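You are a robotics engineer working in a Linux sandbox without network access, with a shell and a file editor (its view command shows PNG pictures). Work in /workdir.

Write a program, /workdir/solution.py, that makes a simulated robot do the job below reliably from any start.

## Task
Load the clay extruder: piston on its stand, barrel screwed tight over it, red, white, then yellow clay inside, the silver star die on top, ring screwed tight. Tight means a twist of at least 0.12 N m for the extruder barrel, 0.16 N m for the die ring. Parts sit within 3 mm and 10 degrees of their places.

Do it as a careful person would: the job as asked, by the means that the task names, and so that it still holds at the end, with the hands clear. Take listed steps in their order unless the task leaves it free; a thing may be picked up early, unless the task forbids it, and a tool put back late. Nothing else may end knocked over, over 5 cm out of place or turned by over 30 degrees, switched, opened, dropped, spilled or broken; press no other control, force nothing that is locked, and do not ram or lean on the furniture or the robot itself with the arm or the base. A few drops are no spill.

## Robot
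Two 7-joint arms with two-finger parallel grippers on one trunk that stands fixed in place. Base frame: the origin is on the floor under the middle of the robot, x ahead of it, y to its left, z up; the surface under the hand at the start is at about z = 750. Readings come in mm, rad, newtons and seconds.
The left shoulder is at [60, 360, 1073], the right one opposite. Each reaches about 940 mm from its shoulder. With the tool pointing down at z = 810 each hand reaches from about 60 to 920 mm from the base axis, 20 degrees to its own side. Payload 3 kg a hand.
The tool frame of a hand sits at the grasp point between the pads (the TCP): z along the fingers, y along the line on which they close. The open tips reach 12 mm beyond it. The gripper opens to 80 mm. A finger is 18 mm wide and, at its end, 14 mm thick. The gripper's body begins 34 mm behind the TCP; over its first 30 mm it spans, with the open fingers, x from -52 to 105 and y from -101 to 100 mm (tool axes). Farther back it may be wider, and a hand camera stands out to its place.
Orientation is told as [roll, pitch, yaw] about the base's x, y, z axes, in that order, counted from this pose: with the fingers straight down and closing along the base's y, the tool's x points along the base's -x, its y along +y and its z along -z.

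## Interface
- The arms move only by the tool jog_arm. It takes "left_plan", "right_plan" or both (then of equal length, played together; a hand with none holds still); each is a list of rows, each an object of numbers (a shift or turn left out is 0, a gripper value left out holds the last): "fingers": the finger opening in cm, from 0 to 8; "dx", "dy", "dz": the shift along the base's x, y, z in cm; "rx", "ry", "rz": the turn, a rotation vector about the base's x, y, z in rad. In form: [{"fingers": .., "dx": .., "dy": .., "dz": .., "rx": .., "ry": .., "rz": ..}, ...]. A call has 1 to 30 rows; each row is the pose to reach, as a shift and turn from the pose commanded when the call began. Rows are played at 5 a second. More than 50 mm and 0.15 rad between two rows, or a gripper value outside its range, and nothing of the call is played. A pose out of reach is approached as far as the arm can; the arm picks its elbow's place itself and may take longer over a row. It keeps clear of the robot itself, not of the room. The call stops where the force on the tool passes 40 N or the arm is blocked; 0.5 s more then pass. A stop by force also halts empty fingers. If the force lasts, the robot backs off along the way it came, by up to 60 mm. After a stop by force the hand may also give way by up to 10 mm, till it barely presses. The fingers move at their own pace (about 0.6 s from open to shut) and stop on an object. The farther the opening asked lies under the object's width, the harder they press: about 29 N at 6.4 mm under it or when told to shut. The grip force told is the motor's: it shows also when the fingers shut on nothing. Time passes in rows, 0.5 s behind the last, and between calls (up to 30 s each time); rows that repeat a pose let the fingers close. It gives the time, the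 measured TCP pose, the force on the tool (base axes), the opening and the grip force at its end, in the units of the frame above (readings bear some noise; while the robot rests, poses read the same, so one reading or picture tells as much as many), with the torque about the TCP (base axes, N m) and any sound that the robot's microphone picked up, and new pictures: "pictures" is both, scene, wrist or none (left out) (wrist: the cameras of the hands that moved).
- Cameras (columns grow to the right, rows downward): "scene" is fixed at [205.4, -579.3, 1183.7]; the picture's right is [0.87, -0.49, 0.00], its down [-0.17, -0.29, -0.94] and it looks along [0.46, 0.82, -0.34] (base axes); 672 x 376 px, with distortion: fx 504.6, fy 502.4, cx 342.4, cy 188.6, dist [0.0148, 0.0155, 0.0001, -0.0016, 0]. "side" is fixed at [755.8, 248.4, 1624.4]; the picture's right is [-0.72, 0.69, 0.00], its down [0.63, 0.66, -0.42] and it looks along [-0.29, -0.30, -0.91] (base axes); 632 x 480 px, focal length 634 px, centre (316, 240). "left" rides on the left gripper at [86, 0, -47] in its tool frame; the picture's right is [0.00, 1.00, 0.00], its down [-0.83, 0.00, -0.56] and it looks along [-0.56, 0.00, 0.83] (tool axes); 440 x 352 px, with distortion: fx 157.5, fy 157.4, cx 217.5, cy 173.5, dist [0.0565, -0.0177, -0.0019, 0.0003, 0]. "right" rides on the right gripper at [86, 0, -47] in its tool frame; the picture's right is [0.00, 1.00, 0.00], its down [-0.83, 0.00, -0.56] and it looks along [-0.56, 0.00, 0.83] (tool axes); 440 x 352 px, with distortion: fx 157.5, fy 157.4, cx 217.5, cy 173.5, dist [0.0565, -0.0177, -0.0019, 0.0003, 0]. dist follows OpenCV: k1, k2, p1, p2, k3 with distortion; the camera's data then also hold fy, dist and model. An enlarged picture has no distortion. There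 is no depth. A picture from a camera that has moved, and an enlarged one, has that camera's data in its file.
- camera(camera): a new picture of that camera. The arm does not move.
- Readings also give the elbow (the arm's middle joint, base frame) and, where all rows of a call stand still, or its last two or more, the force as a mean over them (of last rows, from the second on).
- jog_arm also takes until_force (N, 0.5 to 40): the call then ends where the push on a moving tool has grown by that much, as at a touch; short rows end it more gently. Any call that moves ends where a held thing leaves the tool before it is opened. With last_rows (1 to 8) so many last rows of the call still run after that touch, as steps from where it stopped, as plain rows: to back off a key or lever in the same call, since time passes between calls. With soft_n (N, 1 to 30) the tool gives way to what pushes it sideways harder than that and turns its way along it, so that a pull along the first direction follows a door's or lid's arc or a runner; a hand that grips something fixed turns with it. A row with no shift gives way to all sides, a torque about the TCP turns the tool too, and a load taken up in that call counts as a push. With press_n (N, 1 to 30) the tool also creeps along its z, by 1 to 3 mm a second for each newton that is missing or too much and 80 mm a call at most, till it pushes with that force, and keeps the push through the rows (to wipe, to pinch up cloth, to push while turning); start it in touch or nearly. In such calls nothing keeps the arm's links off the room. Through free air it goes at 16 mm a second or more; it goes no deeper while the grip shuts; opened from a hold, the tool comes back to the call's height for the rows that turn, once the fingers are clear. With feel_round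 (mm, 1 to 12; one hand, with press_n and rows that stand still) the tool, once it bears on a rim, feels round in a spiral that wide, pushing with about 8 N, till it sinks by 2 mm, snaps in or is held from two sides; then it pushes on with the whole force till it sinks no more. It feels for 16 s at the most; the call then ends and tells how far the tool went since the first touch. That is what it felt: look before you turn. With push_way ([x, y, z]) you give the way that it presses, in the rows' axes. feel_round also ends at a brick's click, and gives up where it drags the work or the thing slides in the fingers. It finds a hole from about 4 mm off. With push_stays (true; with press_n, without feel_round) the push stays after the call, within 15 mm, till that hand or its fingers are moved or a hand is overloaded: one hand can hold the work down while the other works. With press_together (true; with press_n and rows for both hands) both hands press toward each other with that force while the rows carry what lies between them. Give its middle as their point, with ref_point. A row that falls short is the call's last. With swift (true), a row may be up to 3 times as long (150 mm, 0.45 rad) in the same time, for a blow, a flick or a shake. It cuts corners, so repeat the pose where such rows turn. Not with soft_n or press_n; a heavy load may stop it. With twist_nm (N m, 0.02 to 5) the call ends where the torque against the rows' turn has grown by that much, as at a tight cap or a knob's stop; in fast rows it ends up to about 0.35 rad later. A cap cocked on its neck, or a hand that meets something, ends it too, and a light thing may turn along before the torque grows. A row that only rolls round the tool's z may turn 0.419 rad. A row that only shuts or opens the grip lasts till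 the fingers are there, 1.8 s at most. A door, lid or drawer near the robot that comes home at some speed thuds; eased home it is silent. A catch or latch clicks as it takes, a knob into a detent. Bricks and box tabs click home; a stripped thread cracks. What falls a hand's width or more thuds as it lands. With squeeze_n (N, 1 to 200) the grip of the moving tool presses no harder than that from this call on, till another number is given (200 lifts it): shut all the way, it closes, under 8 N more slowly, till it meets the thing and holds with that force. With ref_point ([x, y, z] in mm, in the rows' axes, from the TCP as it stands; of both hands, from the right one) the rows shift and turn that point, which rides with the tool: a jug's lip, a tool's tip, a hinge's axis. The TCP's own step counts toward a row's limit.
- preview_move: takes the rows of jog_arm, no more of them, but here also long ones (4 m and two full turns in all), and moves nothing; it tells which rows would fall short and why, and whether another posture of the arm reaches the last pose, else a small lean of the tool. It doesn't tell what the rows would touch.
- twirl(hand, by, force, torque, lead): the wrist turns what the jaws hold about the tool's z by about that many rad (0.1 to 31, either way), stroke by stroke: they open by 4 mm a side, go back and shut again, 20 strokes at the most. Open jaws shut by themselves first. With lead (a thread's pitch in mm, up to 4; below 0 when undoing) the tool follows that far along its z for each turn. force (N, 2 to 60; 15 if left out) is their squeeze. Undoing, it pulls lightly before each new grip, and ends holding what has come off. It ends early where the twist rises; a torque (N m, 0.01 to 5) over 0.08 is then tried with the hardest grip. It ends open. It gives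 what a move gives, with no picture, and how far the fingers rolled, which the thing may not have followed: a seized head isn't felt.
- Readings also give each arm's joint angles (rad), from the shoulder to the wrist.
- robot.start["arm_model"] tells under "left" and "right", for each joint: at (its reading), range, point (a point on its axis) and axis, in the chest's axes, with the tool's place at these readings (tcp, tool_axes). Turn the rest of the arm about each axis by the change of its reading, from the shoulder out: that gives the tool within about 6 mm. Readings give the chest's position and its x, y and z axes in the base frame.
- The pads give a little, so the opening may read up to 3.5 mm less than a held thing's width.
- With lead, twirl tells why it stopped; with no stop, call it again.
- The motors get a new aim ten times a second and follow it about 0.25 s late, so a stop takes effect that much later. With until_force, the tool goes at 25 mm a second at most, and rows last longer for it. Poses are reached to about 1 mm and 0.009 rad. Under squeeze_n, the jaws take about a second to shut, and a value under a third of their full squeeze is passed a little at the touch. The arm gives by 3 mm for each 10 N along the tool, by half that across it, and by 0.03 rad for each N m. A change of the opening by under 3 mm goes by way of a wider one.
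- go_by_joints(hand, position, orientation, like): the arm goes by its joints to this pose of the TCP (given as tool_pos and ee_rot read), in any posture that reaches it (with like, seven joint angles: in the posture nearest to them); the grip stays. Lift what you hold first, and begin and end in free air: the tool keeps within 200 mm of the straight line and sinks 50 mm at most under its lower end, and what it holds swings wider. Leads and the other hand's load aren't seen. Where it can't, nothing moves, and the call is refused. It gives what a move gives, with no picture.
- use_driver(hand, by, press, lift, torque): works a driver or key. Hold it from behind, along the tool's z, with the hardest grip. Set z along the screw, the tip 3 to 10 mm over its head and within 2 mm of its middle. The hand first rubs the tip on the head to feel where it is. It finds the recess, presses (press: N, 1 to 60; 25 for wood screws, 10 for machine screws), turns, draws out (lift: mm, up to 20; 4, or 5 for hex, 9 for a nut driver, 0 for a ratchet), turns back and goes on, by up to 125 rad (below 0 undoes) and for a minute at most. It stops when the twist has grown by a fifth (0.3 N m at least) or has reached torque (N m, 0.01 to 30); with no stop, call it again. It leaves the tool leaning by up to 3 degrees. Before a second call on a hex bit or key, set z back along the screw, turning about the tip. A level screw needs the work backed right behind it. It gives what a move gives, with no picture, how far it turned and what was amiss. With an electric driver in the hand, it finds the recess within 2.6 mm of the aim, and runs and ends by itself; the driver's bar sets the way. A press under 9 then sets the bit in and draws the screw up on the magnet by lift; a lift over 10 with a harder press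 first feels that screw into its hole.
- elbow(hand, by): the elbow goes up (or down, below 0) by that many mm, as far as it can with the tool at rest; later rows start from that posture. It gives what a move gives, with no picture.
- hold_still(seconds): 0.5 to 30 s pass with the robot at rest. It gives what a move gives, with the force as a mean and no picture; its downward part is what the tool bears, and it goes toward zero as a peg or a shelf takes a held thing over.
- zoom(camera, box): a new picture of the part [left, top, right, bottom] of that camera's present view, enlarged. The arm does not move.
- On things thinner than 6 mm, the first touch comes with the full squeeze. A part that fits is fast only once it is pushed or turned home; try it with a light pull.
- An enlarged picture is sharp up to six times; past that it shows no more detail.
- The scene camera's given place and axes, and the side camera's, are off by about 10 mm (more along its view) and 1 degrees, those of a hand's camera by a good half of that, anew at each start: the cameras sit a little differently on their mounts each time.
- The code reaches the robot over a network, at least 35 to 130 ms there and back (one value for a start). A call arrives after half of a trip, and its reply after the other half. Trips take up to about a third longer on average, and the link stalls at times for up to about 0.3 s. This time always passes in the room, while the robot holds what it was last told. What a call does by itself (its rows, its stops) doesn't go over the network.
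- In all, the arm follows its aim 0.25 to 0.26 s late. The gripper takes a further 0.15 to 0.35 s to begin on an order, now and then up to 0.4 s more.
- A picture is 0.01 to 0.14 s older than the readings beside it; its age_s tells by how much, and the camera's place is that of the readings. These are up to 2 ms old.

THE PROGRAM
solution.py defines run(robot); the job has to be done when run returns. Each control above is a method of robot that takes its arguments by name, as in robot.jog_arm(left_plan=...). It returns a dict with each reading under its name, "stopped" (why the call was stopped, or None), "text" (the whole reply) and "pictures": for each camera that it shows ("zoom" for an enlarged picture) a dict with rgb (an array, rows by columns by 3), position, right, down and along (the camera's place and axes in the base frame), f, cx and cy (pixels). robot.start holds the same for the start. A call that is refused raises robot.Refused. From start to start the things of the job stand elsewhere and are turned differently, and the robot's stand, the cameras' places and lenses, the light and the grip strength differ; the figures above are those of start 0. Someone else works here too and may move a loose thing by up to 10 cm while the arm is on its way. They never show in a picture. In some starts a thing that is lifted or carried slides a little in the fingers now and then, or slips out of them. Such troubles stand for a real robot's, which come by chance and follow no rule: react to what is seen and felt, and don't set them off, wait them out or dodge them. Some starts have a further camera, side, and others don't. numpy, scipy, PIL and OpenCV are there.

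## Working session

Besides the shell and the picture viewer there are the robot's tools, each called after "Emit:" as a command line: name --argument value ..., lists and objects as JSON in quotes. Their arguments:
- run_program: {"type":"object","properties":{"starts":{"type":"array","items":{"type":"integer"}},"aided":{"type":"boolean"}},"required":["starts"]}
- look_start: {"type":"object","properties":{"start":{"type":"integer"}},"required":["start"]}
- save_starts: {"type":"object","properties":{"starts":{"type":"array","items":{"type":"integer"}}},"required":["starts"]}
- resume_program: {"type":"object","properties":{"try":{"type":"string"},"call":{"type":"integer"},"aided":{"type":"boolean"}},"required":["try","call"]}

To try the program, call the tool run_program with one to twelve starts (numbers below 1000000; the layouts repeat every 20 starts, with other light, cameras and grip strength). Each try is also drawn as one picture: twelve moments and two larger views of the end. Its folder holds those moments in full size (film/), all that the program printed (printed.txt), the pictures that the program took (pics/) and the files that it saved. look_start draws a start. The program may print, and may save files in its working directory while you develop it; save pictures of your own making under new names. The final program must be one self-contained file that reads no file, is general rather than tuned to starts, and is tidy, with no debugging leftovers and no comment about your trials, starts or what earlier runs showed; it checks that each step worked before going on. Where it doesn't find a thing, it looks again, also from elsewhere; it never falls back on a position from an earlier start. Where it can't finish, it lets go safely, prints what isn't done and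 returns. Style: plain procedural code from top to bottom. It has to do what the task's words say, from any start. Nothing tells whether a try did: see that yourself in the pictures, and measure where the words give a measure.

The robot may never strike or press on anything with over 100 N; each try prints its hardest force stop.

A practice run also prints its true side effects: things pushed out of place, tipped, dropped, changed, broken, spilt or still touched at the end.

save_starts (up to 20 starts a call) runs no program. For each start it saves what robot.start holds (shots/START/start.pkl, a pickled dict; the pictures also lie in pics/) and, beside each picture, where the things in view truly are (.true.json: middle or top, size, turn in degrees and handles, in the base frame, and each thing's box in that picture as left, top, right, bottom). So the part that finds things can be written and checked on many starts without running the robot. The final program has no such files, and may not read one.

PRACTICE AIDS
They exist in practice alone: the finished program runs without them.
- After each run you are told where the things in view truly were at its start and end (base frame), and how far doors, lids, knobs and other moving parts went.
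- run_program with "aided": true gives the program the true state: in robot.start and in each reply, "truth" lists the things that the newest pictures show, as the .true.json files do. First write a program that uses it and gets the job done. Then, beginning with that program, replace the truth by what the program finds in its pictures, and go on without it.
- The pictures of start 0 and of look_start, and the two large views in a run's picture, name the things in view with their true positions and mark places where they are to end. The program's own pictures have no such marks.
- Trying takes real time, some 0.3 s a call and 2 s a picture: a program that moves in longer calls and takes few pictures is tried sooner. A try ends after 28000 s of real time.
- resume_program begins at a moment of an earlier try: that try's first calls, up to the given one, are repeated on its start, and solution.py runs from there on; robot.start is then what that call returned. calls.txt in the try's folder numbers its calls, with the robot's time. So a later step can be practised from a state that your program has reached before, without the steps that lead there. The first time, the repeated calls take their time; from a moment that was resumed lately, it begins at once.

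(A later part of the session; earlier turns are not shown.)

Emit:
resume_program --try "040_start314" --call 237 --aided true

```text
start 314: the program ran to its end; ended at 449 s after 8 calls; force stops 0; side effects: none; picture: runs/041_start314/film.png
truly, at the start (base frame, mm): piston middle [740.0, 208.0, 766.0], turned -93.0 degrees; clay slug middle [675.0, 136.0, 767.0], turned 4.0 degrees; clay slug middle [741.0, -153.0, 767.0], turned -158.0 degrees; clay slug middle [636.0, -92.0, 767.0], turned -153.0 degrees; star die middle [679.0, -161.0, 770.0], turned 158.0 degrees; extruder barrel middle [600.0, 181.0, 798.0], turned 121.0 degrees; die ring middle [598.0, -27.0, 766.0], turned 99.0 degrees; square die middle [635.0, -148.0, 770.0], turned -90.0 degrees; extruder stand middle [705.0, 20.0, 809.0], turned -90.0 degrees; scale power key middle [781.0, -324.0, 772.0], slid to -0.0 (shut 0.0, open 2.0); clay work board middle [670.0, 20.0, 754.0], turned -90.0 degrees; scale tare key middle [778.0, -417.0, 772.0], slid to -0.0 (shut 0.0, open 2.0); notebook middle [615.0, 385.0, 756.0], turned 7.0 degrees; digital scale middle [849.0, -373.0, 762.0], turned -92.0 degrees; microfibre cloth middle [865.0, 218.0, 761.0], its own corners [[789.0, 301.0, 753.0], [785.0, 291.0, 759.0], [773.0, 286.0, 762.0], [795.0, 302.0, 770.0]], 27% lying open; unbaked clay toadstool middle [850.0, 400.0, 782.0], turned -70.0 degrees
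truly, at the end (base frame, mm): piston middle [701.0, 20.0, 859.0], turned -95.0 degrees; clay slug middle [701.0, 19.0, 874.0], turned 5.0 degrees; clay slug middle [701.0, 19.0, 890.0], turned -152.0 degrees; clay slug middle [701.0, 20.0, 906.0], turned -146.0 degrees; star die middle [700.0, 20.0, 928.0], turned 97.0 degrees; extruder barrel middle [701.0, 20.0, 884.0], turned 120.0 degrees; die ring middle [701.0, 20.0, 922.0], turned 50.0 degrees; notebook middle [615.0, 385.0, 756.0], turned 7.0 degrees; scale tare key middle [778.0, -417.0, 772.0], slid to -0.0 (shut 0.0, open 2.0); scale power key middle [781.0, -324.0, 772.0], slid to -0.0 (shut 0.0, open 2.0); square die middle [635.0, -148.0, 770.0], turned -90.0 degrees; unbaked clay toadstool middle [850.0, 400.0, 782.0], turned -70.0 degrees; digital scale middle [849.0, -373.0, 762.0], turned -92.0 degrees; baking tile middle [850.0, 400.0, 753.0], turned -87.0 degrees; catalyst bottle cap middle [900.0, -545.0, 854.0], turned -105.0 degrees
truly, parts that move: scale power key slides from 0 (shut) to 2 (open) mm: -0 at the start, -0 to -0 on the way, -0 at the end; scale tare key slides from 0 (shut) to 2 (open) mm: -0 at the start, -0 to -0 on the way, -0 at the end; top pedestal drawer slides from 0 (shut) to 455 (open) mm: 0 at the start, 0 to 0 on the way, 0 at the end
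moment 0.0 0.0 hand turned -0.073 stopped in row 22 (left hand): the torque grew by the amount asked; the commanded pose is now the measured one
```

Emit:
resume_program --try "039_start309" --call 246 --aided true

```text
start 309: the program ran to its end; ended at 467 s after 8 calls; force stops 0; side effects: none; picture: runs/042_start309/film.png
truly, at the start (base frame, mm): piston middle [685.0, -162.0, 766.0], turned -71.0 degrees; clay slug middle [729.0, 141.0, 767.0], turned -3.0 degrees; clay slug middle [683.0, -110.0, 767.0], turned -87.0 degrees; clay slug middle [598.0, -10.0, 767.0], turned 124.0 degrees; star die middle [630.0, -95.0, 770.0], turned 35.0 degrees; extruder barrel middle [602.0, 53.0, 798.0], turned 20.0 degrees; die ring middle [618.0, 200.0, 766.0], turned -115.0 degrees; square die middle [635.0, -148.0, 770.0], turned -90.0 degrees; notebook middle [615.0, 385.0, 756.0], turned 7.0 degrees; clay work board middle [670.0, 20.0, 754.0], turned -90.0 degrees; extruder stand middle [705.0, 20.0, 809.0], turned -90.0 degrees
truly, at the end (base frame, mm): piston middle [702.0, 19.0, 859.0], turned -67.0 degrees; clay slug middle [702.0, 19.0, 874.0], turned -3.0 degrees; clay slug middle [702.0, 19.0, 890.0], turned -89.0 degrees; clay slug middle [702.0, 19.0, 906.0], turned 117.0 degrees; star die middle [701.0, 19.0, 928.0], turned 39.0 degrees; extruder barrel middle [701.0, 19.0, 884.0], turned -32.0 degrees; die ring middle [701.0, 19.0, 922.0], turned -130.0 degrees; notebook middle [615.0, 385.0, 756.0], turned 7.0 degrees; scale tare key middle [778.0, -418.0, 772.0], slid to -0.0 (shut 0.0, open 2.0); square die middle [635.0, -148.0, 770.0], turned -90.0 degrees; unbaked clay toadstool middle [850.0, 400.0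, 782.0], turned -70.0 degrees; digital scale middle [848.0, -373.0, 762.0], turned -92.0 degrees; baking tile middle [850.0, 400.0, 753.0], turned -87.0 degrees
truly, parts that move: scale tare key slides from 0 (shut) to 2 (open) mm: -0 at the start, -0 to -0 on the way, -0 at the end; top pedestal drawer slides from 0 (shut) to 455 (open) mm: 0 at the start, 0 to 0 on the way, 0 at the end
moment 0.03 0.0 hand turned -0.072 stopped in row 21 (left hand): the torque grew by the amount asked; the commanded pose is now the measured one
```

Emit:
resume_program --try "040_start319" --call 234 --aided true

```text
start 319: the program ran to its end; ended at 427 s after 8 calls; force stops 0; side effects: none; picture: runs/043_start319/film.png
truly, at the start (base frame, mm): piston middle [721.0, 249.0, 766.0], turned -121.0 degrees; clay slug middle [736.0, -114.0, 767.0], turned -25.0 degrees; clay slug middle [609.0, 1.0, 767.0], turned 21.0 degrees; clay slug middle [683.0, 157.0, 767.0], turned -67.0 degrees; star die middle [622.0, 103.0, 770.0], turned 170.0 degrees; extruder barrel middle [738.0, 178.0, 798.0], turned -113.0 degrees; die ring middle [618.0, 203.0, 766.0], turned -146.0 degrees; square die middle [635.0, -98.0, 770.0], turned -90.0 degrees; scale power key middle [781.0, -274.0, 772.0], slid to -0.0 (shut 0.0, open 2.0); notebook middle [615.0, 435.0, 756.0], turned 7.0 degrees; scale tare key middle [778.0, -368.0, 772.0], slid to -0.0 (shut 0.0, open 2.0); extruder stand middle [705.0, 70.0, 809.0], turned -90.0 degrees; clay work board middle [670.0, 70.0, 754.0], turned -90.0 degrees; digital scale middle [848.0, -323.0, 762.0], turned -92.0 degrees
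truly, at the end (base frame, mm): piston middle [702.0, 69.0, 859.0], turned -127.0 degrees; clay slug middle [702.0, 68.0, 874.0], turned -25.0 degrees; clay slug middle [702.0, 69.0, 890.0], turned 5.0 degrees; clay slug middle [702.0, 70.0, 906.0], turned -53.0 degrees; star die middle [701.0, 69.0, 928.0], turned 103.0 degrees; extruder barrel middle [701.0, 69.0, 884.0], turned -115.0 degrees; die ring middle [701.0, 69.0, 922.0], turned -157.0 degrees; notebook middle [615.0, 435.0, 756.0], turned 7.0 degrees; scale tare key middle [778.0, -368.0, 772.0], slid to -0.0 (shut 0.0, open 2.0); scale power key middle [781.0, -274.0, 772.0], slid to -0.0 (shut 0.0, open 2.0); square die middle [636.0, -98.0, 770.0], turned -90.0 degrees; unbaked clay toadstool middle [850.0, 450.0, 782.0], turned -70.0 degrees; catalyst bottle cap middle [900.0, -495.0, 854.0], turned -105.0 degrees; digital scale middle [848.0, -323.0, 762.0], turned -92.0 degrees; baking tile middle [850.0, 450.0, 753.0], turned -87.0 degrees; silicone can cap middle [910.0, -587.0, 920.0], turned -82.0 degrees
truly, parts that move: scale power key slides from 0 (shut) to 2 (open) mm: -0 at the start, -0 to -0 on the way, -0 at the end; scale tare key slides from 0 (shut) to 2 (open) mm: -0 at the start, -0 to -0 on the way, -0 at the end; top pedestal drawer slides from 0 (shut) to 455 (open) mm: 0 at the start, 0 to 0 on the way, 0 at the end
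moment 0.01 0.06 hand turned -0.088 stopped in row 25 (left hand): the torque grew by the amount asked; the commanded pose is now the measured one
```

```bash
cd /workdir; cp dev/final_v9.py solution.py; cmp solution.py runs/040_start319/solution.py && echo identical
```

```text
identical
```

Emit:
run_program --starts '[4421,5104,6789,7012,8233,9154,10376,11497,12558,13679]'

```text
start 4421: the program ran to its end; ended at 531 s after 270 calls; force stops 0; side effects: none; picture: runs/044_start4421/film.png
truly, at the start (base frame, mm): piston middle [605.0, -49.0, 766.0], turned -86.0 degrees; clay slug middle [658.0, -124.0, 767.0], turned -112.0 degrees; clay slug middle [592.0, -124.0, 767.0], turned -20.0 degrees; clay slug middle [606.0, 15.0, 767.0], turned -6.0 degrees; star die middle [678.0, -174.0, 770.0], turned -72.0 degrees; extruder barrel middle [666.0, 84.0, 798.0], turned 104.0 degrees; die ring middle [744.0, 96.0, 766.0], turned -3.0 degrees; square die middle [635.0, -198.0, 770.0], turned -90.0 degrees; scale power key middle [781.0, -374.0, 772.0], slid to -0.0 (shut 0.0, open 2.0); extruder stand middle [705.0, -30.0, 809.0], turned -90.0 degrees; notebook middle [615.0, 335.0, 756.0], turned 7.0 degrees; scale tare key middle [778.0, -467.0, 772.0], slid to -0.0 (shut 0.0, open 2.0); clay work board middle [670.0, -30.0, 754.0], turned -90.0 degrees; digital scale middle [849.0, -423.0, 762.0], turned -92.0 degrees; microfibre cloth middle [865.0, 168.0, 761.0], its own corners [[789.0, 251.0, 753.0], [785.0, 241.0, 759.0], [773.0, 236.0, 762.0], [795.0, 252.0, 770.0]], 27% lying open; unbaked clay toadstool middle [850.0, 350.0, 782.0], turned -70.0 degrees
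truly, at the end (base frame, mm): piston middle [701.0, -30.0, 859.0], turned -96.0 degrees; clay slug middle [700.0, -31.0, 874.0], turned -97.0 degrees; clay slug middle [701.0, -30.0, 890.0], turned -24.0 degrees; clay slug middle [700.0, -31.0, 906.0], turned -4.0 degrees; star die middle [700.0, -30.0, 928.0], turned -72.0 degrees; extruder barrel middle [701.0, -30.0, 884.0], turned 99.0 degrees; die ring middle [701.0, -30.0, 922.0], turned -19.0 degrees; notebook middle [615.0, 335.0, 756.0], turned 7.0 degrees; square die middle [636.0, -198.0, 770.0], turned -90.0 degrees; scale power key middle [781.0, -374.0, 772.0], slid to -0.0 (shut 0.0, open 2.0); scale tare key middle [778.0, -467.0, 772.0], slid to -0.0 (shut 0.0, open 2.0); unbaked clay toadstool middle [850.0, 350.0, 782.0], turned -70.0 degrees; digital scale middle [849.0, -423.0, 762.0], turned -92.0 degrees; baking tile middle [850.0, 350.0, 753.0], turned -87.0 degrees
truly, parts that move: scale power key slides from 0 (shut) to 2 (open) mm: -0 at the start, -0 to -0 on the way, -0 at the end; scale tare key slides from 0 (shut) to 2 (open) mm: -0 at the start, -0 to -0 on the way, -0 at the end; top pedestal drawer slides from 0 (shut) to 455 (open) mm: 0 at the start, 0 to 0 on the way, 0 at the end
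Setback with the piston: stopped in row 7 (right hand): the held thing left the tool; the commanded pose is now the measured one
Setback with the piston: the piston is not as it was seen
The extruder is loaded.

start 5104: the program ran to its end; ended at 442 s after 235 calls; force stops 0; side effects: none; picture: runs/044_start5104/film.png
truly, at the start (base frame, mm): piston middle [595.0, -129.0, 766.0], turned -85.0 degrees; clay slug middle [632.0, -3.0, 767.0], turned 18.0 degrees; clay slug middle [603.0, -45.0, 767.0], turned 32.0 degrees; clay slug middle [621.0, 39.0, 767.0], turned -145.0 degrees; star die middle [729.0, -156.0, 770.0], turned -122.0 degrees; extruder barrel middle [604.0, 103.0, 798.0], turned -85.0 degrees; die ring middle [670.0, 188.0, 766.0], turned -90.0 degrees; notebook middle [615.0, 385.0, 756.0], turned 7.0 degrees; extruder stand middle [705.0, 20.0, 809.0], turned -90.0 degrees; unbaked clay toadstool middle [850.0, 400.0, 782.0], turned -70.0 degrees; microfibre cloth middle [865.0, 218.0, 761.0], its own corners [[789.0, 301.0, 753.0], [785.0, 291.0, 759.0], [773.0, 286.0, 762.0], [795.0, 302.0, 770.0]], 27% lying open; clay work board middle [670.0, 20.0, 754.0], turned -90.0 degrees; baking tile middle [850.0, 400.0, 753.0], turned -87.0 degrees; square die middle [635.0, -148.0, 770.0], turned -90.0 degrees
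truly, at the end (base frame, mm): piston middle [702.0, 18.0, 859.0], turned -89.0 degrees; clay slug middle [702.0, 19.0, 874.0], turned -6.0 degrees; clay slug middle [701.0, 19.0, 890.0], turned 72.0 degrees; clay slug middle [701.0, 19.0, 906.0], turned -146.0 degrees; star die middle [702.0, 19.0, 928.0], turned -124.0 degrees; extruder barrel middle [702.0, 19.0, 884.0], turned -109.0 degrees; die ring middle [702.0, 19.0, 922.0], turned -102.0 degrees; notebook middle [615.0, 385.0, 756.0], turned 7.0 degrees; scale tare key middle [778.0, -418.0, 772.0], slid to -0.0 (shut 0.0, open 2.0); scale power key middle [781.0, -324.0, 772.0], slid to -0.0 (shut 0.0, open 2.0); square die middle [636.0, -148.0, 770.0], turned -90.0 degrees; unbaked clay toadstool middle [850.0, 400.0, 782.0], turned -70.0 degrees; digital scale middle [848.0, -373.0, 762.0], turned -92.0 degrees; baking tile middle [850.0, 400.0, 753.0], turned -87.0 degrees
truly, parts that move: scale tare key slides from 0 (shut) to 2 (open) mm: -0 at the start, -0 to -0 on the way, -0 at the end; scale power key slides from 0 (shut) to 2 (open) mm: -0 at the start, -0 to -0 on the way, -0 at the end; top pedestal drawer slides from 0 (shut) to 455 (open) mm: 0 at the start, 0 to 0 on the way, 0 at the end
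Setback with the yellow clay: the yellow clay is not as it was seen
The extruder is loaded.

start 6789: the program ran to its end; ended at 465 s after 241 calls; force stops 0; side effects: none; picture: runs/044_start6789/film.png
truly, at the start (base frame, mm): piston middle [685.0, -162.0, 766.0], turned -71.0 degrees; clay slug middle [729.0, 141.0, 767.0], turned -3.0 degrees; clay slug middle [683.0, -110.0, 767.0], turned -87.0 degrees; clay slug middle [598.0, -10.0, 767.0], turned 124.0 degrees; star die middle [630.0, -95.0, 770.0], turned 35.0 degrees; extruder barrel middle [602.0, 53.0, 798.0], turned 20.0 degrees; die ring middle [618.0, 200.0, 766.0], turned -115.0 degrees; square die middle [635.0, -148.0, 770.0], turned -90.0 degrees; notebook middle [615.0, 385.0, 756.0], turned 7.0 degrees; extruder stand middle [705.0, 20.0, 809.0], turned -90.0 degrees; clay work board middle [670.0, 20.0, 754.0], turned -90.0 degrees; scale power key middle [781.0, -324.0, 772.0], slid to -0.0 (shut 0.0, open 2.0); microfibre cloth middle [865.0, 218.0, 761.0], its own corners [[789.0, 301.0, 753.0], [785.0, 291.0, 759.0], [773.0, 286.0, 762.0], [795.0, 302.0, 770.0]], 27% lying open; scale tare key middle [778.0, -417.0, 772.0], slid to -0.0 (shut 0.0, open 2.0); unbaked clay toadstool middle [850.0, 400.0, 782.0], turned -70.0 degrees
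truly, at the end (base frame, mm): piston middle [701.0, 20.0, 859.0], turned -98.0 degrees; clay slug middle [701.0, 20.0, 874.0], turned 12.0 degrees; clay slug middle [701.0, 19.0, 890.0], turned -84.0 degrees; clay slug middle [700.0, 20.0, 906.0], turned 127.0 degrees; star die middle [701.0, 19.0, 928.0], turned 33.0 degrees; extruder barrel middle [701.0, 19.0, 884.0], turned 37.0 degrees; die ring middle [701.0, 19.0, 922.0], turned -127.0 degrees; notebook middle [615.0, 385.0, 756.0], turned 7.0 degrees; scale tare key middle [778.0, -417.0, 772.0], slid to -0.0 (shut 0.0, open 2.0); scale power key middle [781.0, -324.0, 772.0], slid to -0.0 (shut 0.0, open 2.0); square die middle [636.0, -148.0, 770.0], turned -90.0 degrees; unbaked clay toadstool middle [850.0, 400.0, 782.0], turned -70.0 degrees; digital scale middle [849.0, -373.0, 762.0], turned -92.0 degrees; baking tile middle [850.0, 400.0, 753.0], turned -87.0 degrees; catalyst bottle cap middle [900.0, -545.0, 854.0], turned -105.0 degrees
truly, parts that move: scale power key slides from 0 (shut) to 2 (open) mm: -0 at the start, -0 to -0 on the way, -0 at the end; scale tare key slides from 0 (shut) to 2 (open) mm: -0 at the start, -0 to -0 on the way, -0 at the end; top pedestal drawer slides from 0 (shut) to 455 (open) mm: 0 at the start, 0 to 0 on the way, 0 at the end
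Setback with the piston: the piston is not as it was seen
The extruder is loaded.

start 7012: the program ran to its end; ended at 365 s after 211 calls; force stops 0; side effects: none; picture: runs/044_start7012/film.png
truly, at the start (base frame, mm): piston middle [629.0, 89.0, 766.0], turned 6.0 degrees; clay slug middle [608.0, -34.0, 767.0], turned -65.0 degrees; clay slug middle [599.0, -103.0, 767.0], turned 167.0 degrees; clay slug middle [622.0, 53.0, 767.0], turned 175.0 degrees; star die middle [738.0, -150.0, 770.0], turned -70.0 degrees; extruder barrel middle [741.0, 83.0, 798.0], turned -170.0 degrees; die ring middle [658.0, -132.0, 766.0], turned 94.0 degrees; square die middle [635.0, -198.0, 770.0], turned -90.0 degrees; notebook middle [615.0, 335.0, 756.0], turned 7.0 degrees; unbaked clay toadstool middle [850.0, 350.0, 782.0], turned -70.0 degrees; microfibre cloth middle [865.0, 168.0, 761.0], its own corners [[789.0, 251.0, 753.0], [785.0, 241.0, 759.0], [773.0, 236.0, 762.0], [795.0, 252.0, 770.0]], 27% lying open; extruder stand middle [705.0, -30.0, 809.0], turned -90.0 degrees; clay work board middle [670.0, -30.0, 754.0], turned -90.0 degrees; baking tile middle [850.0, 350.0, 753.0], turned -87.0 degrees
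truly, at the end (base frame, mm): piston middle [701.0, -30.0, 859.0], turned 7.0 degrees; clay slug middle [700.0, -29.0, 874.0], turned -156.0 degrees; clay slug middle [701.0, -29.0, 890.0], turned -166.0 degrees; clay slug middle [700.0, -30.0, 906.0], turned 158.0 degrees; star die middle [700.0, -29.0, 928.0], turned -72.0 degrees; extruder barrel middle [701.0, -30.0, 884.0], turned -171.0 degrees; die ring middle [701.0, -30.0, 922.0], turned 90.0 degrees; notebook middle [615.0, 335.0, 756.0], turned 7.0 degrees; square die middle [635.0, -198.0, 770.0], turned -90.0 degrees; scale power key middle [781.0, -374.0, 772.0], slid to -0.0 (shut 0.0, open 2.0); scale tare key middle [778.0, -467.0, 772.0], slid to -0.0 (shut 0.0, open 2.0); unbaked clay toadstool middle [850.0, 350.0, 782.0], turned -70.0 degrees; digital scale middle [849.0, -423.0, 762.0], turned -92.0 degrees; baking tile middle [850.0, 350.0, 753.0], turned -87.0 degrees
truly, parts that move: top pedestal drawer slides from 0 (shut) to 455 (open) mm: 0 at the start, 0 to 0 on the way, 0 at the end; scale power key slides from 0 (shut) to 2 (open) mm: -0 at the start, -0 to -0 on the way, -0 at the end; scale tare key slides from 0 (shut) to 2 (open) mm: -0 at the start, -0 to -0 on the way, -0 at the end
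The extruder is loaded.

start 8233: the program ran to its end; ended at 357 s after 211 calls; force stops 0; side effects: none; picture: runs/044_start8233/film.png
truly, at the start (base frame, mm): piston middle [716.0, 44.0, 766.0], turned -139.0 degrees; clay slug middle [746.0, -196.0, 767.0], turned 115.0 degrees; clay slug middle [670.0, -198.0, 767.0], turned 134.0 degrees; clay slug middle [614.0, 67.0, 767.0], turned 20.0 degrees; star die middle [620.0, -184.0, 770.0], turned 60.0 degrees; extruder barrel middle [597.0, -117.0, 798.0], turned -57.0 degrees; die ring middle [611.0, -17.0, 766.0], turned 104.0 degrees; square die middle [635.0, -248.0, 770.0], turned -90.0 degrees; notebook middle [615.0, 285.0, 756.0], turned 7.0 degrees; scale power key middle [781.0, -424.0, 772.0], slid to -0.0 (shut 0.0, open 2.0); scale tare key middle [778.0, -518.0, 772.0], slid to -0.0 (shut 0.0, open 2.0); extruder stand middle [705.0, -80.0, 809.0], turned -90.0 degrees; clay work board middle [670.0, -80.0, 754.0], turned -90.0 degrees; digital scale middle [848.0, -473.0, 762.0], turned -92.0 degrees
truly, at the end (base frame, mm): piston middle [699.0, -79.0, 859.0], turned -142.0 degrees; clay slug middle [699.0, -78.0, 874.0], turned 105.0 degrees; clay slug middle [699.0, -79.0, 890.0], turned 135.0 degrees; clay slug middle [699.0, -78.0, 906.0], turned 22.0 degrees; star die middle [699.0, -78.0, 928.0], turned 63.0 degrees; extruder barrel middle [699.0, -79.0, 884.0], turned -75.0 degrees; die ring middle [699.0, -79.0, 922.0], turned 108.0 degrees; notebook middle [615.0, 285.0, 756.0], turned 7.0 degrees; square die middle [635.0, -248.0, 770.0], turned -90.0 degrees; scale power key middle [781.0, -424.0, 772.0], slid to -0.0 (shut 0.0, open 2.0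); scale tare key middle [778.0, -518.0, 772.0], slid to -0.0 (shut 0.0, open 2.0); unbaked clay toadstool middle [850.0, 300.0, 782.0], turned -70.0 degrees; digital scale middle [848.0, -473.0, 762.0], turned -92.0 degrees; baking tile middle [850.0, 300.0, 753.0], turned -87.0 degrees; extruder stand middle [704.0, -79.0, 809.0], turned -91.0 degrees
truly, parts that move: scale power key slides from 0 (shut) to 2 (open) mm: -0 at the start, -0 to -0 on the way, -0 at the end; scale tare key slides from 0 (shut) to 2 (open) mm: -0 at the start, -0 to -0 on the way, -0 at the end; top pedestal drawer slides from 0 (shut) to 455 (open) mm: 0 at the start, 0 to 0 on the way, 0 at the end; dial turns from 0 (shut) to 355 (open) degrees: 0 at the start, 0 to 0 on the way, 0 at the end
The extruder is loaded.

start 9154: the program ran to its end; ended at 355 s after 208 calls; force stops 0; side effects: none; picture: runs/044_start9154/film.png
truly, at the start (base frame, mm): piston middle [740.0, 208.0, 766.0], turned -93.0 degrees; clay slug middle [675.0, 136.0, 767.0], turned 4.0 degrees; clay slug middle [741.0, -153.0, 767.0], turned -158.0 degrees; clay slug middle [636.0, -92.0, 767.0], turned -153.0 degrees; star die middle [679.0, -161.0, 770.0], turned 158.0 degrees; extruder barrel middle [600.0, 181.0, 798.0], turned 121.0 degrees; die ring middle [598.0, -27.0, 766.0], turned 99.0 degrees; notebook middle [615.0, 385.0, 756.0], turned 7.0 degrees; square die middle [635.0, -148.0, 770.0], turned -90.0 degrees; scale power key middle [781.0, -324.0, 772.0], slid to -0.0 (shut 0.0, open 2.0); scale tare key middle [778.0, -417.0, 772.0], slid to -0.0 (shut 0.0, open 2.0); extruder stand middle [705.0, 20.0, 809.0], turned -90.0 degrees; clay work board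 middle [670.0, 20.0, 754.0], turned -90.0 degrees
truly, at the end (base frame, mm): piston middle [700.0, 20.0, 859.0], turned -94.0 degrees; clay slug middle [700.0, 20.0, 874.0], turned 4.0 degrees; clay slug middle [700.0, 21.0, 890.0], turned -154.0 degrees; clay slug middle [700.0, 21.0, 906.0], turned -149.0 degrees; star die middle [700.0, 21.0, 928.0], turned 155.0 degrees; extruder barrel middle [700.0, 20.0, 884.0], turned 120.0 degrees; die ring middle [700.0, 20.0, 922.0], turned 52.0 degrees; notebook middle [615.0, 385.0, 756.0], turned 7.0 degrees; scale tare key middle [778.0, -417.0, 772.0], slid to -0.0 (shut 0.0, open 2.0); scale power key middle [781.0, -324.0, 772.0], slid to -0.0 (shut 0.0, open 2.0); square die middle [635.0, -148.0, 770.0], turned -90.0 degrees; unbaked clay toadstool middle [850.0, 400.0, 782.0], turned -70.0 degrees; digital scale middle [849.0, -373.0, 762.0], turned -92.0 degrees; baking tile middle [850.0, 400.0, 753.0], turned -87.0 degrees; catalyst bottle cap middle [900.0, -545.0, 854.0], turned -105.0 degrees
truly, parts that move: scale power key slides from 0 (shut) to 2 (open) mm: -0 at the start, -0 to -0 on the way, -0 at the end; scale tare key slides from 0 (shut) to 2 (open) mm: -0 at the start, -0 to -0 on the way, -0 at the end; top pedestal drawer slides from 0 (shut) to 455 (open) mm: 0 at the start, 0 to 0 on the way, 0 at the end
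The extruder is loaded.

start 10376: the program ran to its end; ended at 385 s after 216 calls; force stops 0; side effects: none; picture: runs/044_start10376/film.png
truly, at the start (base frame, mm): piston middle [716.0, 109.0, 766.0], turned 155.0 degrees; clay slug middle [657.0, -108.0, 767.0], turned -166.0 degrees; clay slug middle [734.0, -82.0, 767.0], turned 145.0 degrees; clay slug middle [630.0, 77.0, 767.0], turned 77.0 degrees; star die middle [700.0, -148.0, 770.0], turned -90.0 degrees; extruder barrel middle [732.0, 168.0, 798.0], turned -31.0 degrees; die ring middle [612.0, 202.0, 766.0], turned -126.0 degrees; square die middle [635.0, -148.0, 770.0], turned -90.0 degrees; notebook middle [615.0, 385.0, 756.0], turned 7.0 degrees; extruder stand middle [705.0, 20.0, 809.0], turned -90.0 degrees; scale power key middle [781.0, -324.0, 772.0], slid to -0.0 (shut 0.0, open 2.0); clay work board middle [670.0, 20.0, 754.0], turned -90.0 degrees; scale tare key middle [778.0, -417.0, 772.0], slid to -0.0 (shut 0.0, open 2.0); digital scale middle [849.0, -373.0, 762.0], turned -92.0 degrees
truly, at the end (base frame, mm): piston middle [701.0, 19.0, 859.0], turned 92.0 degrees; clay slug middle [702.0, 19.0, 874.0], turned -143.0 degrees; clay slug middle [701.0, 19.0, 890.0], turned 146.0 degrees; clay slug middle [701.0, 18.0, 906.0], turned -26.0 degrees; star die middle [702.0, 18.0, 928.0], turned -94.0 degrees; extruder barrel middle [701.0, 19.0, 884.0], turned -27.0 degrees; die ring middle [701.0, 19.0, 922.0], turned -140.0 degrees; notebook middle [615.0, 385.0, 756.0], turned 7.0 degrees; scale tare key middle [778.0, -417.0, 772.0], slid to -0.0 (shut 0.0, open 2.0); scale power key middle [781.0, -324.0, 772.0], slid to -0.0 (shut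 0.0, open 2.0); square die middle [636.0, -148.0, 770.0], turned -90.0 degrees; unbaked clay toadstool middle [850.0, 400.0, 782.0], turned -70.0 degrees; digital scale middle [849.0, -373.0, 762.0], turned -92.0 degrees; baking tile middle [850.0, 400.0, 753.0], turned -87.0 degrees
truly, parts that move: scale power key slides from 0 (shut) to 2 (open) mm: -0 at the start, -0 to -0 on the way, -0 at the end; scale tare key slides from 0 (shut) to 2 (open) mm: -0 at the start, -0 to -0 on the way, -0 at the end; top pedestal drawer slides from 0 (shut) to 455 (open) mm: 0 at the start, 0 to 0 on the way, 0 at the end
The extruder is loaded.

start 11497: the program ran to its end; ended at 480 s after 247 calls; force stops 0; side effects: none; picture: runs/044_start11497/film.png
truly, at the start (base frame, mm): piston middle [749.0, -154.0, 766.0], turned 164.0 degrees; clay slug middle [741.0, -71.0, 767.0], turned -166.0 degrees; clay slug middle [629.0, 141.0, 767.0], turned 61.0 degrees; clay slug middle [619.0, 26.0, 767.0], turned 157.0 degrees; star die middle [697.0, -168.0, 770.0], turned -96.0 degrees; extruder barrel middle [710.0, 125.0, 798.0], turned -90.0 degrees; die ring middle [670.0, 188.0, 766.0], turned -90.0 degrees; square die middle [635.0, -148.0, 770.0], turned -90.0 degrees; scale power key middle [781.0, -324.0, 772.0], slid to -0.0 (shut 0.0, open 2.0); notebook middle [615.0, 385.0, 756.0], turned 7.0 degrees; scale tare key middle [778.0, -418.0, 772.0], slid to -0.0 (shut 0.0, open 2.0); extruder stand middle [705.0, 20.0, 809.0], turned -90.0 degrees; clay work board middle [670.0, 20.0, 754.0], turned -90.0 degrees; digital scale middle [848.0, -373.0, 762.0], turned -92.0 degrees; unbaked clay toadstool middle [850.0, 400.0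, 782.0], turned -70.0 degrees; microfibre cloth middle [865.0, 218.0, 761.0], its own corners [[789.0, 301.0, 753.0], [785.0, 291.0, 759.0], [773.0, 286.0, 762.0], [795.0, 302.0, 770.0]], 27% lying open
truly, at the end (base frame, mm): piston middle [700.0, 20.0, 859.0], turned 154.0 degrees; clay slug middle [700.0, 21.0, 874.0], turned -166.0 degrees; clay slug middle [700.0, 20.0, 890.0], turned 68.0 degrees; clay slug middle [699.0, 21.0, 906.0], turned 68.0 degrees; star die middle [700.0, 20.0, 928.0], turned -94.0 degrees; extruder barrel middle [700.0, 20.0, 884.0], turned -112.0 degrees; die ring middle [700.0, 20.0, 922.0], turned -102.0 degrees; notebook middle [615.0, 385.0, 756.0], turned 7.0 degrees; scale power key middle [781.0, -324.0, 772.0], slid to -0.0 (shut 0.0, open 2.0); square die middle [636.0, -148.0, 770.0], turned -90.0 degrees; unbaked clay toadstool middle [850.0, 400.0, 782.0], turned -70.0 degrees; digital scale middle [848.0, -373.0, 762.0], turned -92.0 degrees; baking tile middle [850.0, 400.0, 753.0], turned -87.0 degrees
truly, parts that move: scale power key slides from 0 (shut) to 2 (open) mm: -0 at the start, -0 to -0 on the way, -0 at the end; scale tare key slides from 0 (shut) to 2 (open) mm: -0 at the start, -0 to -0 on the way, -0 at the end; top pedestal drawer slides from 0 (shut) to 455 (open) mm: 0 at the start, 0 to 0 on the way, 0 at the end
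Setback with the barrel: stopped in row 7 (left hand): the held thing left the tool; the commanded pose is now the measured one
The extruder is loaded.

start 12558: the program ran to its end; ended at 388 s after 214 calls; force stops 0; side effects: none; picture: runs/044_start12558/film.png
truly, at the start (base frame, mm): piston middle [656.0, -74.0, 766.0], turned 42.0 degrees; clay slug middle [743.0, -119.0, 767.0], turned -166.0 degrees; clay slug middle [602.0, -59.0, 767.0], turned 144.0 degrees; clay slug middle [632.0, 62.0, 767.0], turned -161.0 degrees; star die middle [703.0, -161.0, 770.0], turned 14.0 degrees; extruder barrel middle [701.0, 116.0, 798.0], turned 73.0 degrees; die ring middle [667.0, 203.0, 766.0], turned 171.0 degrees; square die middle [635.0, -148.0, 770.0], turned -90.0 degrees; notebook middle [615.0, 385.0, 756.0], turned 7.0 degrees; extruder stand middle [705.0, 20.0, 809.0], turned -90.0 degrees; clay work board middle [670.0, 20.0, 754.0], turned -90.0 degrees; scale power key middle [781.0, -324.0, 772.0], slid to -0.0 (shut 0.0, open 2.0); microfibre cloth middle [865.0, 218.0, 761.0], its own corners [[789.0, 301.0, 753.0], [785.0, 291.0, 759.0], [773.0, 286.0, 762.0], [795.0, 302.0, 770.0]], 27% lying open; unbaked clay toadstool middle [850.0, 400.0, 782.0], turned -70.0 degrees; baking tile middle [850.0, 400.0, 753.0], turned -87.0 degrees
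truly, at the end (base frame, mm): piston middle [699.0, 19.0, 859.0], turned 63.0 degrees; clay slug middle [699.0, 19.0, 874.0], turned -174.0 degrees; clay slug middle [700.0, 19.0, 890.0], turned 172.0 degrees; clay slug middle [700.0, 19.0, 906.0], turned 97.0 degrees; star die middle [698.0, 19.0, 928.0], turned 17.0 degrees; extruder barrel middle [699.0, 19.0, 884.0], turned 67.0 degrees; die ring middle [699.0, 19.0, 922.0], turned 157.0 degrees; notebook middle [615.0, 385.0, 756.0], turned 7.0 degrees; scale tare key middle [778.0, -418.0, 772.0], slid to -0.0 (shut 0.0, open 2.0); scale power key middle [781.0, -324.0, 772.0], slid to -0.0 (shut 0.0, open 2.0); square die middle [635.0, -149.0, 770.0], turned -90.0 degrees; unbaked clay toadstool middle [850.0, 400.0, 782.0], turned -70.0 degrees; digital scale middle [848.0, -373.0, 762.0], turned -92.0 degrees; baking tile middle [850.0, 400.0, 753.0], turned -87.0 degrees
truly, parts that move: scale power key slides from 0 (shut) to 2 (open) mm: -0 at the start, -0 to -0 on the way, -0 at the end; top pedestal drawer slides from 0 (shut) to 455 (open) mm: 0 at the start, 0 to 0 on the way, 0 at the end; scale tare key slides from 0 (shut) to 2 (open) mm: -0 at the start, -0 to -0 on the way, -0 at the end
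The extruder is loaded.

start 13679: the program ran to its end; ended at 430 s after 239 calls; force stops 0; side effects: none; picture: runs/044_start13679/film.png
truly, at the start (base frame, mm): piston middle [721.0, 249.0, 766.0], turned -121.0 degrees; clay slug middle [736.0, -114.0, 767.0], turned -25.0 degrees; clay slug middle [609.0, 1.0, 767.0], turned 21.0 degrees; clay slug middle [683.0, 157.0, 767.0], turned -67.0 degrees; star die middle [622.0, 103.0, 770.0], turned 170.0 degrees; extruder barrel middle [738.0, 178.0, 798.0], turned -113.0 degrees; die ring middle [618.0, 203.0, 766.0], turned -146.0 degrees; square die middle [635.0, -98.0, 770.0], turned -90.0 degrees; notebook middle [615.0, 435.0, 756.0], turned 7.0 degrees; extruder stand middle [705.0, 70.0, 809.0], turned -90.0 degrees; scale power key middle [781.0, -274.0, 772.0], slid to -0.0 (shut 0.0, open 2.0); clay work board middle [670.0, 70.0, 754.0], turned -90.0 degrees; unbaked clay toadstool middle [850.0, 450.0, 782.0], turned -70.0 degrees; scale tare key middle [778.0, -368.0, 772.0], slid to -0.0 (shut 0.0, open 2.0)
truly, at the end (base frame, mm): piston middle [700.0, 69.0, 859.0], turned -128.0 degrees; clay slug middle [700.0, 70.0, 874.0], turned -24.0 degrees; clay slug middle [700.0, 70.0, 890.0], turned 10.0 degrees; clay slug middle [700.0, 69.0, 906.0], turned -77.0 degrees; star die middle [699.0, 69.0, 928.0], turned 102.0 degrees; extruder barrel middle [700.0, 69.0, 884.0], turned -140.0 degrees; die ring middle [700.0, 69.0, 922.0], turned -161.0 degrees; notebook middle [615.0, 435.0, 756.0], turned 7.0 degrees; scale tare key middle [778.0, -368.0, 772.0], slid to -0.0 (shut 0.0, open 2.0); scale power key middle [781.0, -274.0, 772.0], slid to -0.0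 (shut 0.0, open 2.0); square die middle [635.0, -98.0, 770.0], turned -90.0 degrees; unbaked clay toadstool middle [850.0, 450.0, 782.0], turned -70.0 degrees; catalyst bottle cap middle [900.0, -495.0, 854.0], turned -105.0 degrees; digital scale middle [848.0, -323.0, 762.0], turned -92.0 degrees; baking tile middle [850.0, 450.0, 753.0], turned -87.0 degrees; silicone can cap middle [910.0, -587.0, 920.0], turned -82.0 degrees
truly, parts that move: scale power key slides from 0 (shut) to 2 (open) mm: -0 at the start, -0 to -0 on the way, -0 at the end; scale tare key slides from 0 (shut) to 2 (open) mm: -0 at the start, -0 to -0 on the way, -0 at the end; top pedestal drawer slides from 0 (shut) to 455 (open) mm: 0 at the start, 0 to 0 on the way, 0 at the end
Setback with the barrel: stopped in row 7 (left hand): the held thing left the tool; the commanded pose is now the measured one
The extruder is loaded.
```

```bash
cd /workdir; cmp solution.py dev/final_v9.py && cmp solution.py runs/044_start4421/solution.py && cmp solution.py runs/039_start300/solution.py && echo identical; grep -c "truth\|pickle\|open(" solution.py; echo; grep -H Setback runs/039_*/printed.txt runs/040_*/printed.txt runs/044_*/printed.txt | cut -c6-130; grep -l "extruder is loaded" runs/039_*/printed.txt runs/040_*/printed.txt runs/044_*/printed.txt | wc -l; echo; cat runs/032_start116/printed.txt | tail -n 5 | cut -c1-200; ls runs/044_start4421/pics | grep png | sed -n 18,50p | tr '\n' ' '
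```

```text
identical
0

039_start301/printed.txt:Setback with the red clay: the red clay is not as it was seen
039_start303/printed.txt:Setback with the red clay: the red clay is not as it was seen
039_start304/printed.txt:Setback with the piston: the piston is not as it was seen
039_start309/printed.txt:Setback with the barrel: stopped in row 8 (left hand): the held thing left the tool; the commanded p
040_start314/printed.txt:Setback with the star die: stopped in row 7 (right hand): the held thing left the tool; the commande
040_start319/printed.txt:Setback with the yellow clay: the yellow clay is not as it was seen
044_start11497/printed.txt:Setback with the barrel: stopped in row 7 (left hand): the held thing left the tool; the commanded
044_start13679/printed.txt:Setback with the barrel: stopped in row 7 (left hand): the held thing left the tool; the commanded
044_start4421/printed.txt:Setback with the piston: stopped in row 7 (right hand): the held thing left the tool; the commanded
044_start4421/printed.txt:Setback with the piston: the piston is not as it was seen
044_start5104/printed.txt:Setback with the yellow clay: the yellow clay is not as it was seen
044_start6789/printed.txt:Setback with the piston: the piston is not as it was seen
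30

Setback while looking round: the views of the stand do not agree
Setback while looking round: the views of the stand do not agree
Setback while looking round: the views of the stand do not agree
Not done: piston, barrel, red clay, white clay, yellow clay, star die, ring (the stand and the parts could not all be found).
034_zoom.png 038_zoom.png 039_zoom.png 042_zoom.png 045_zoom.png 049_zoom.png 054_zoom.png 056_zoom.png 059_zoom.png 061_zoom.png 062_zoom.png 066_zoom.png 067_zoom.png 071_zoom.png 074_zoom.png 076_zoom.png 080_zoom.png 084_zoom.png 089_zoom.png 091_zoom.png 094_zoom.png 096_zoom.png 097_zoom.png 102_zoom.png 103_zoom.png 105_zoom.png 107_zoom.png 110_zoom.png 116_zoom.png 120_zoom.png 122_zoom.png 123_zoom.png 127_zoom.png 
```

View /workdir/runs/044_start4421/film.png

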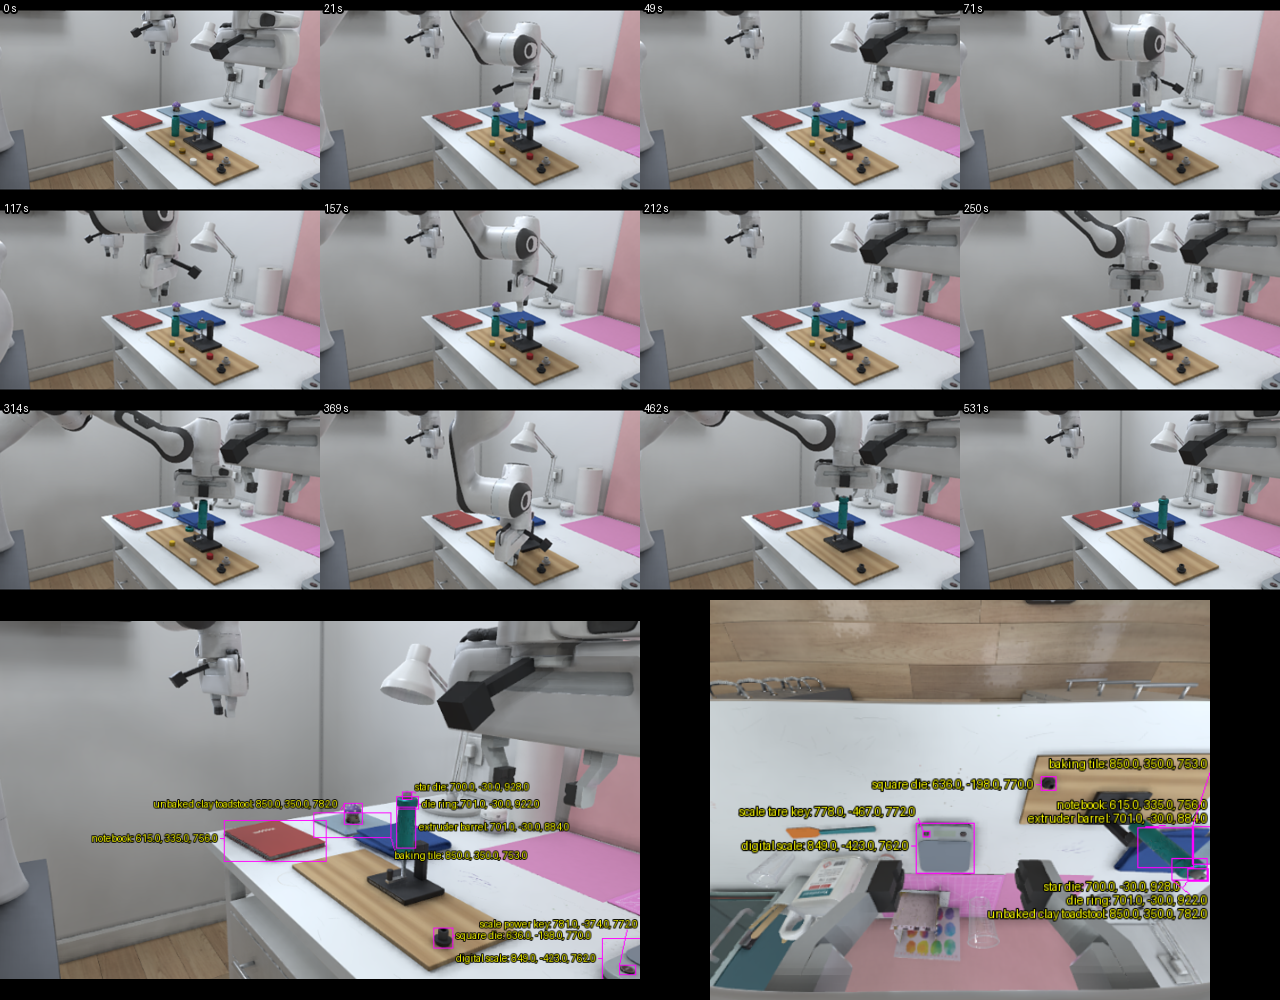

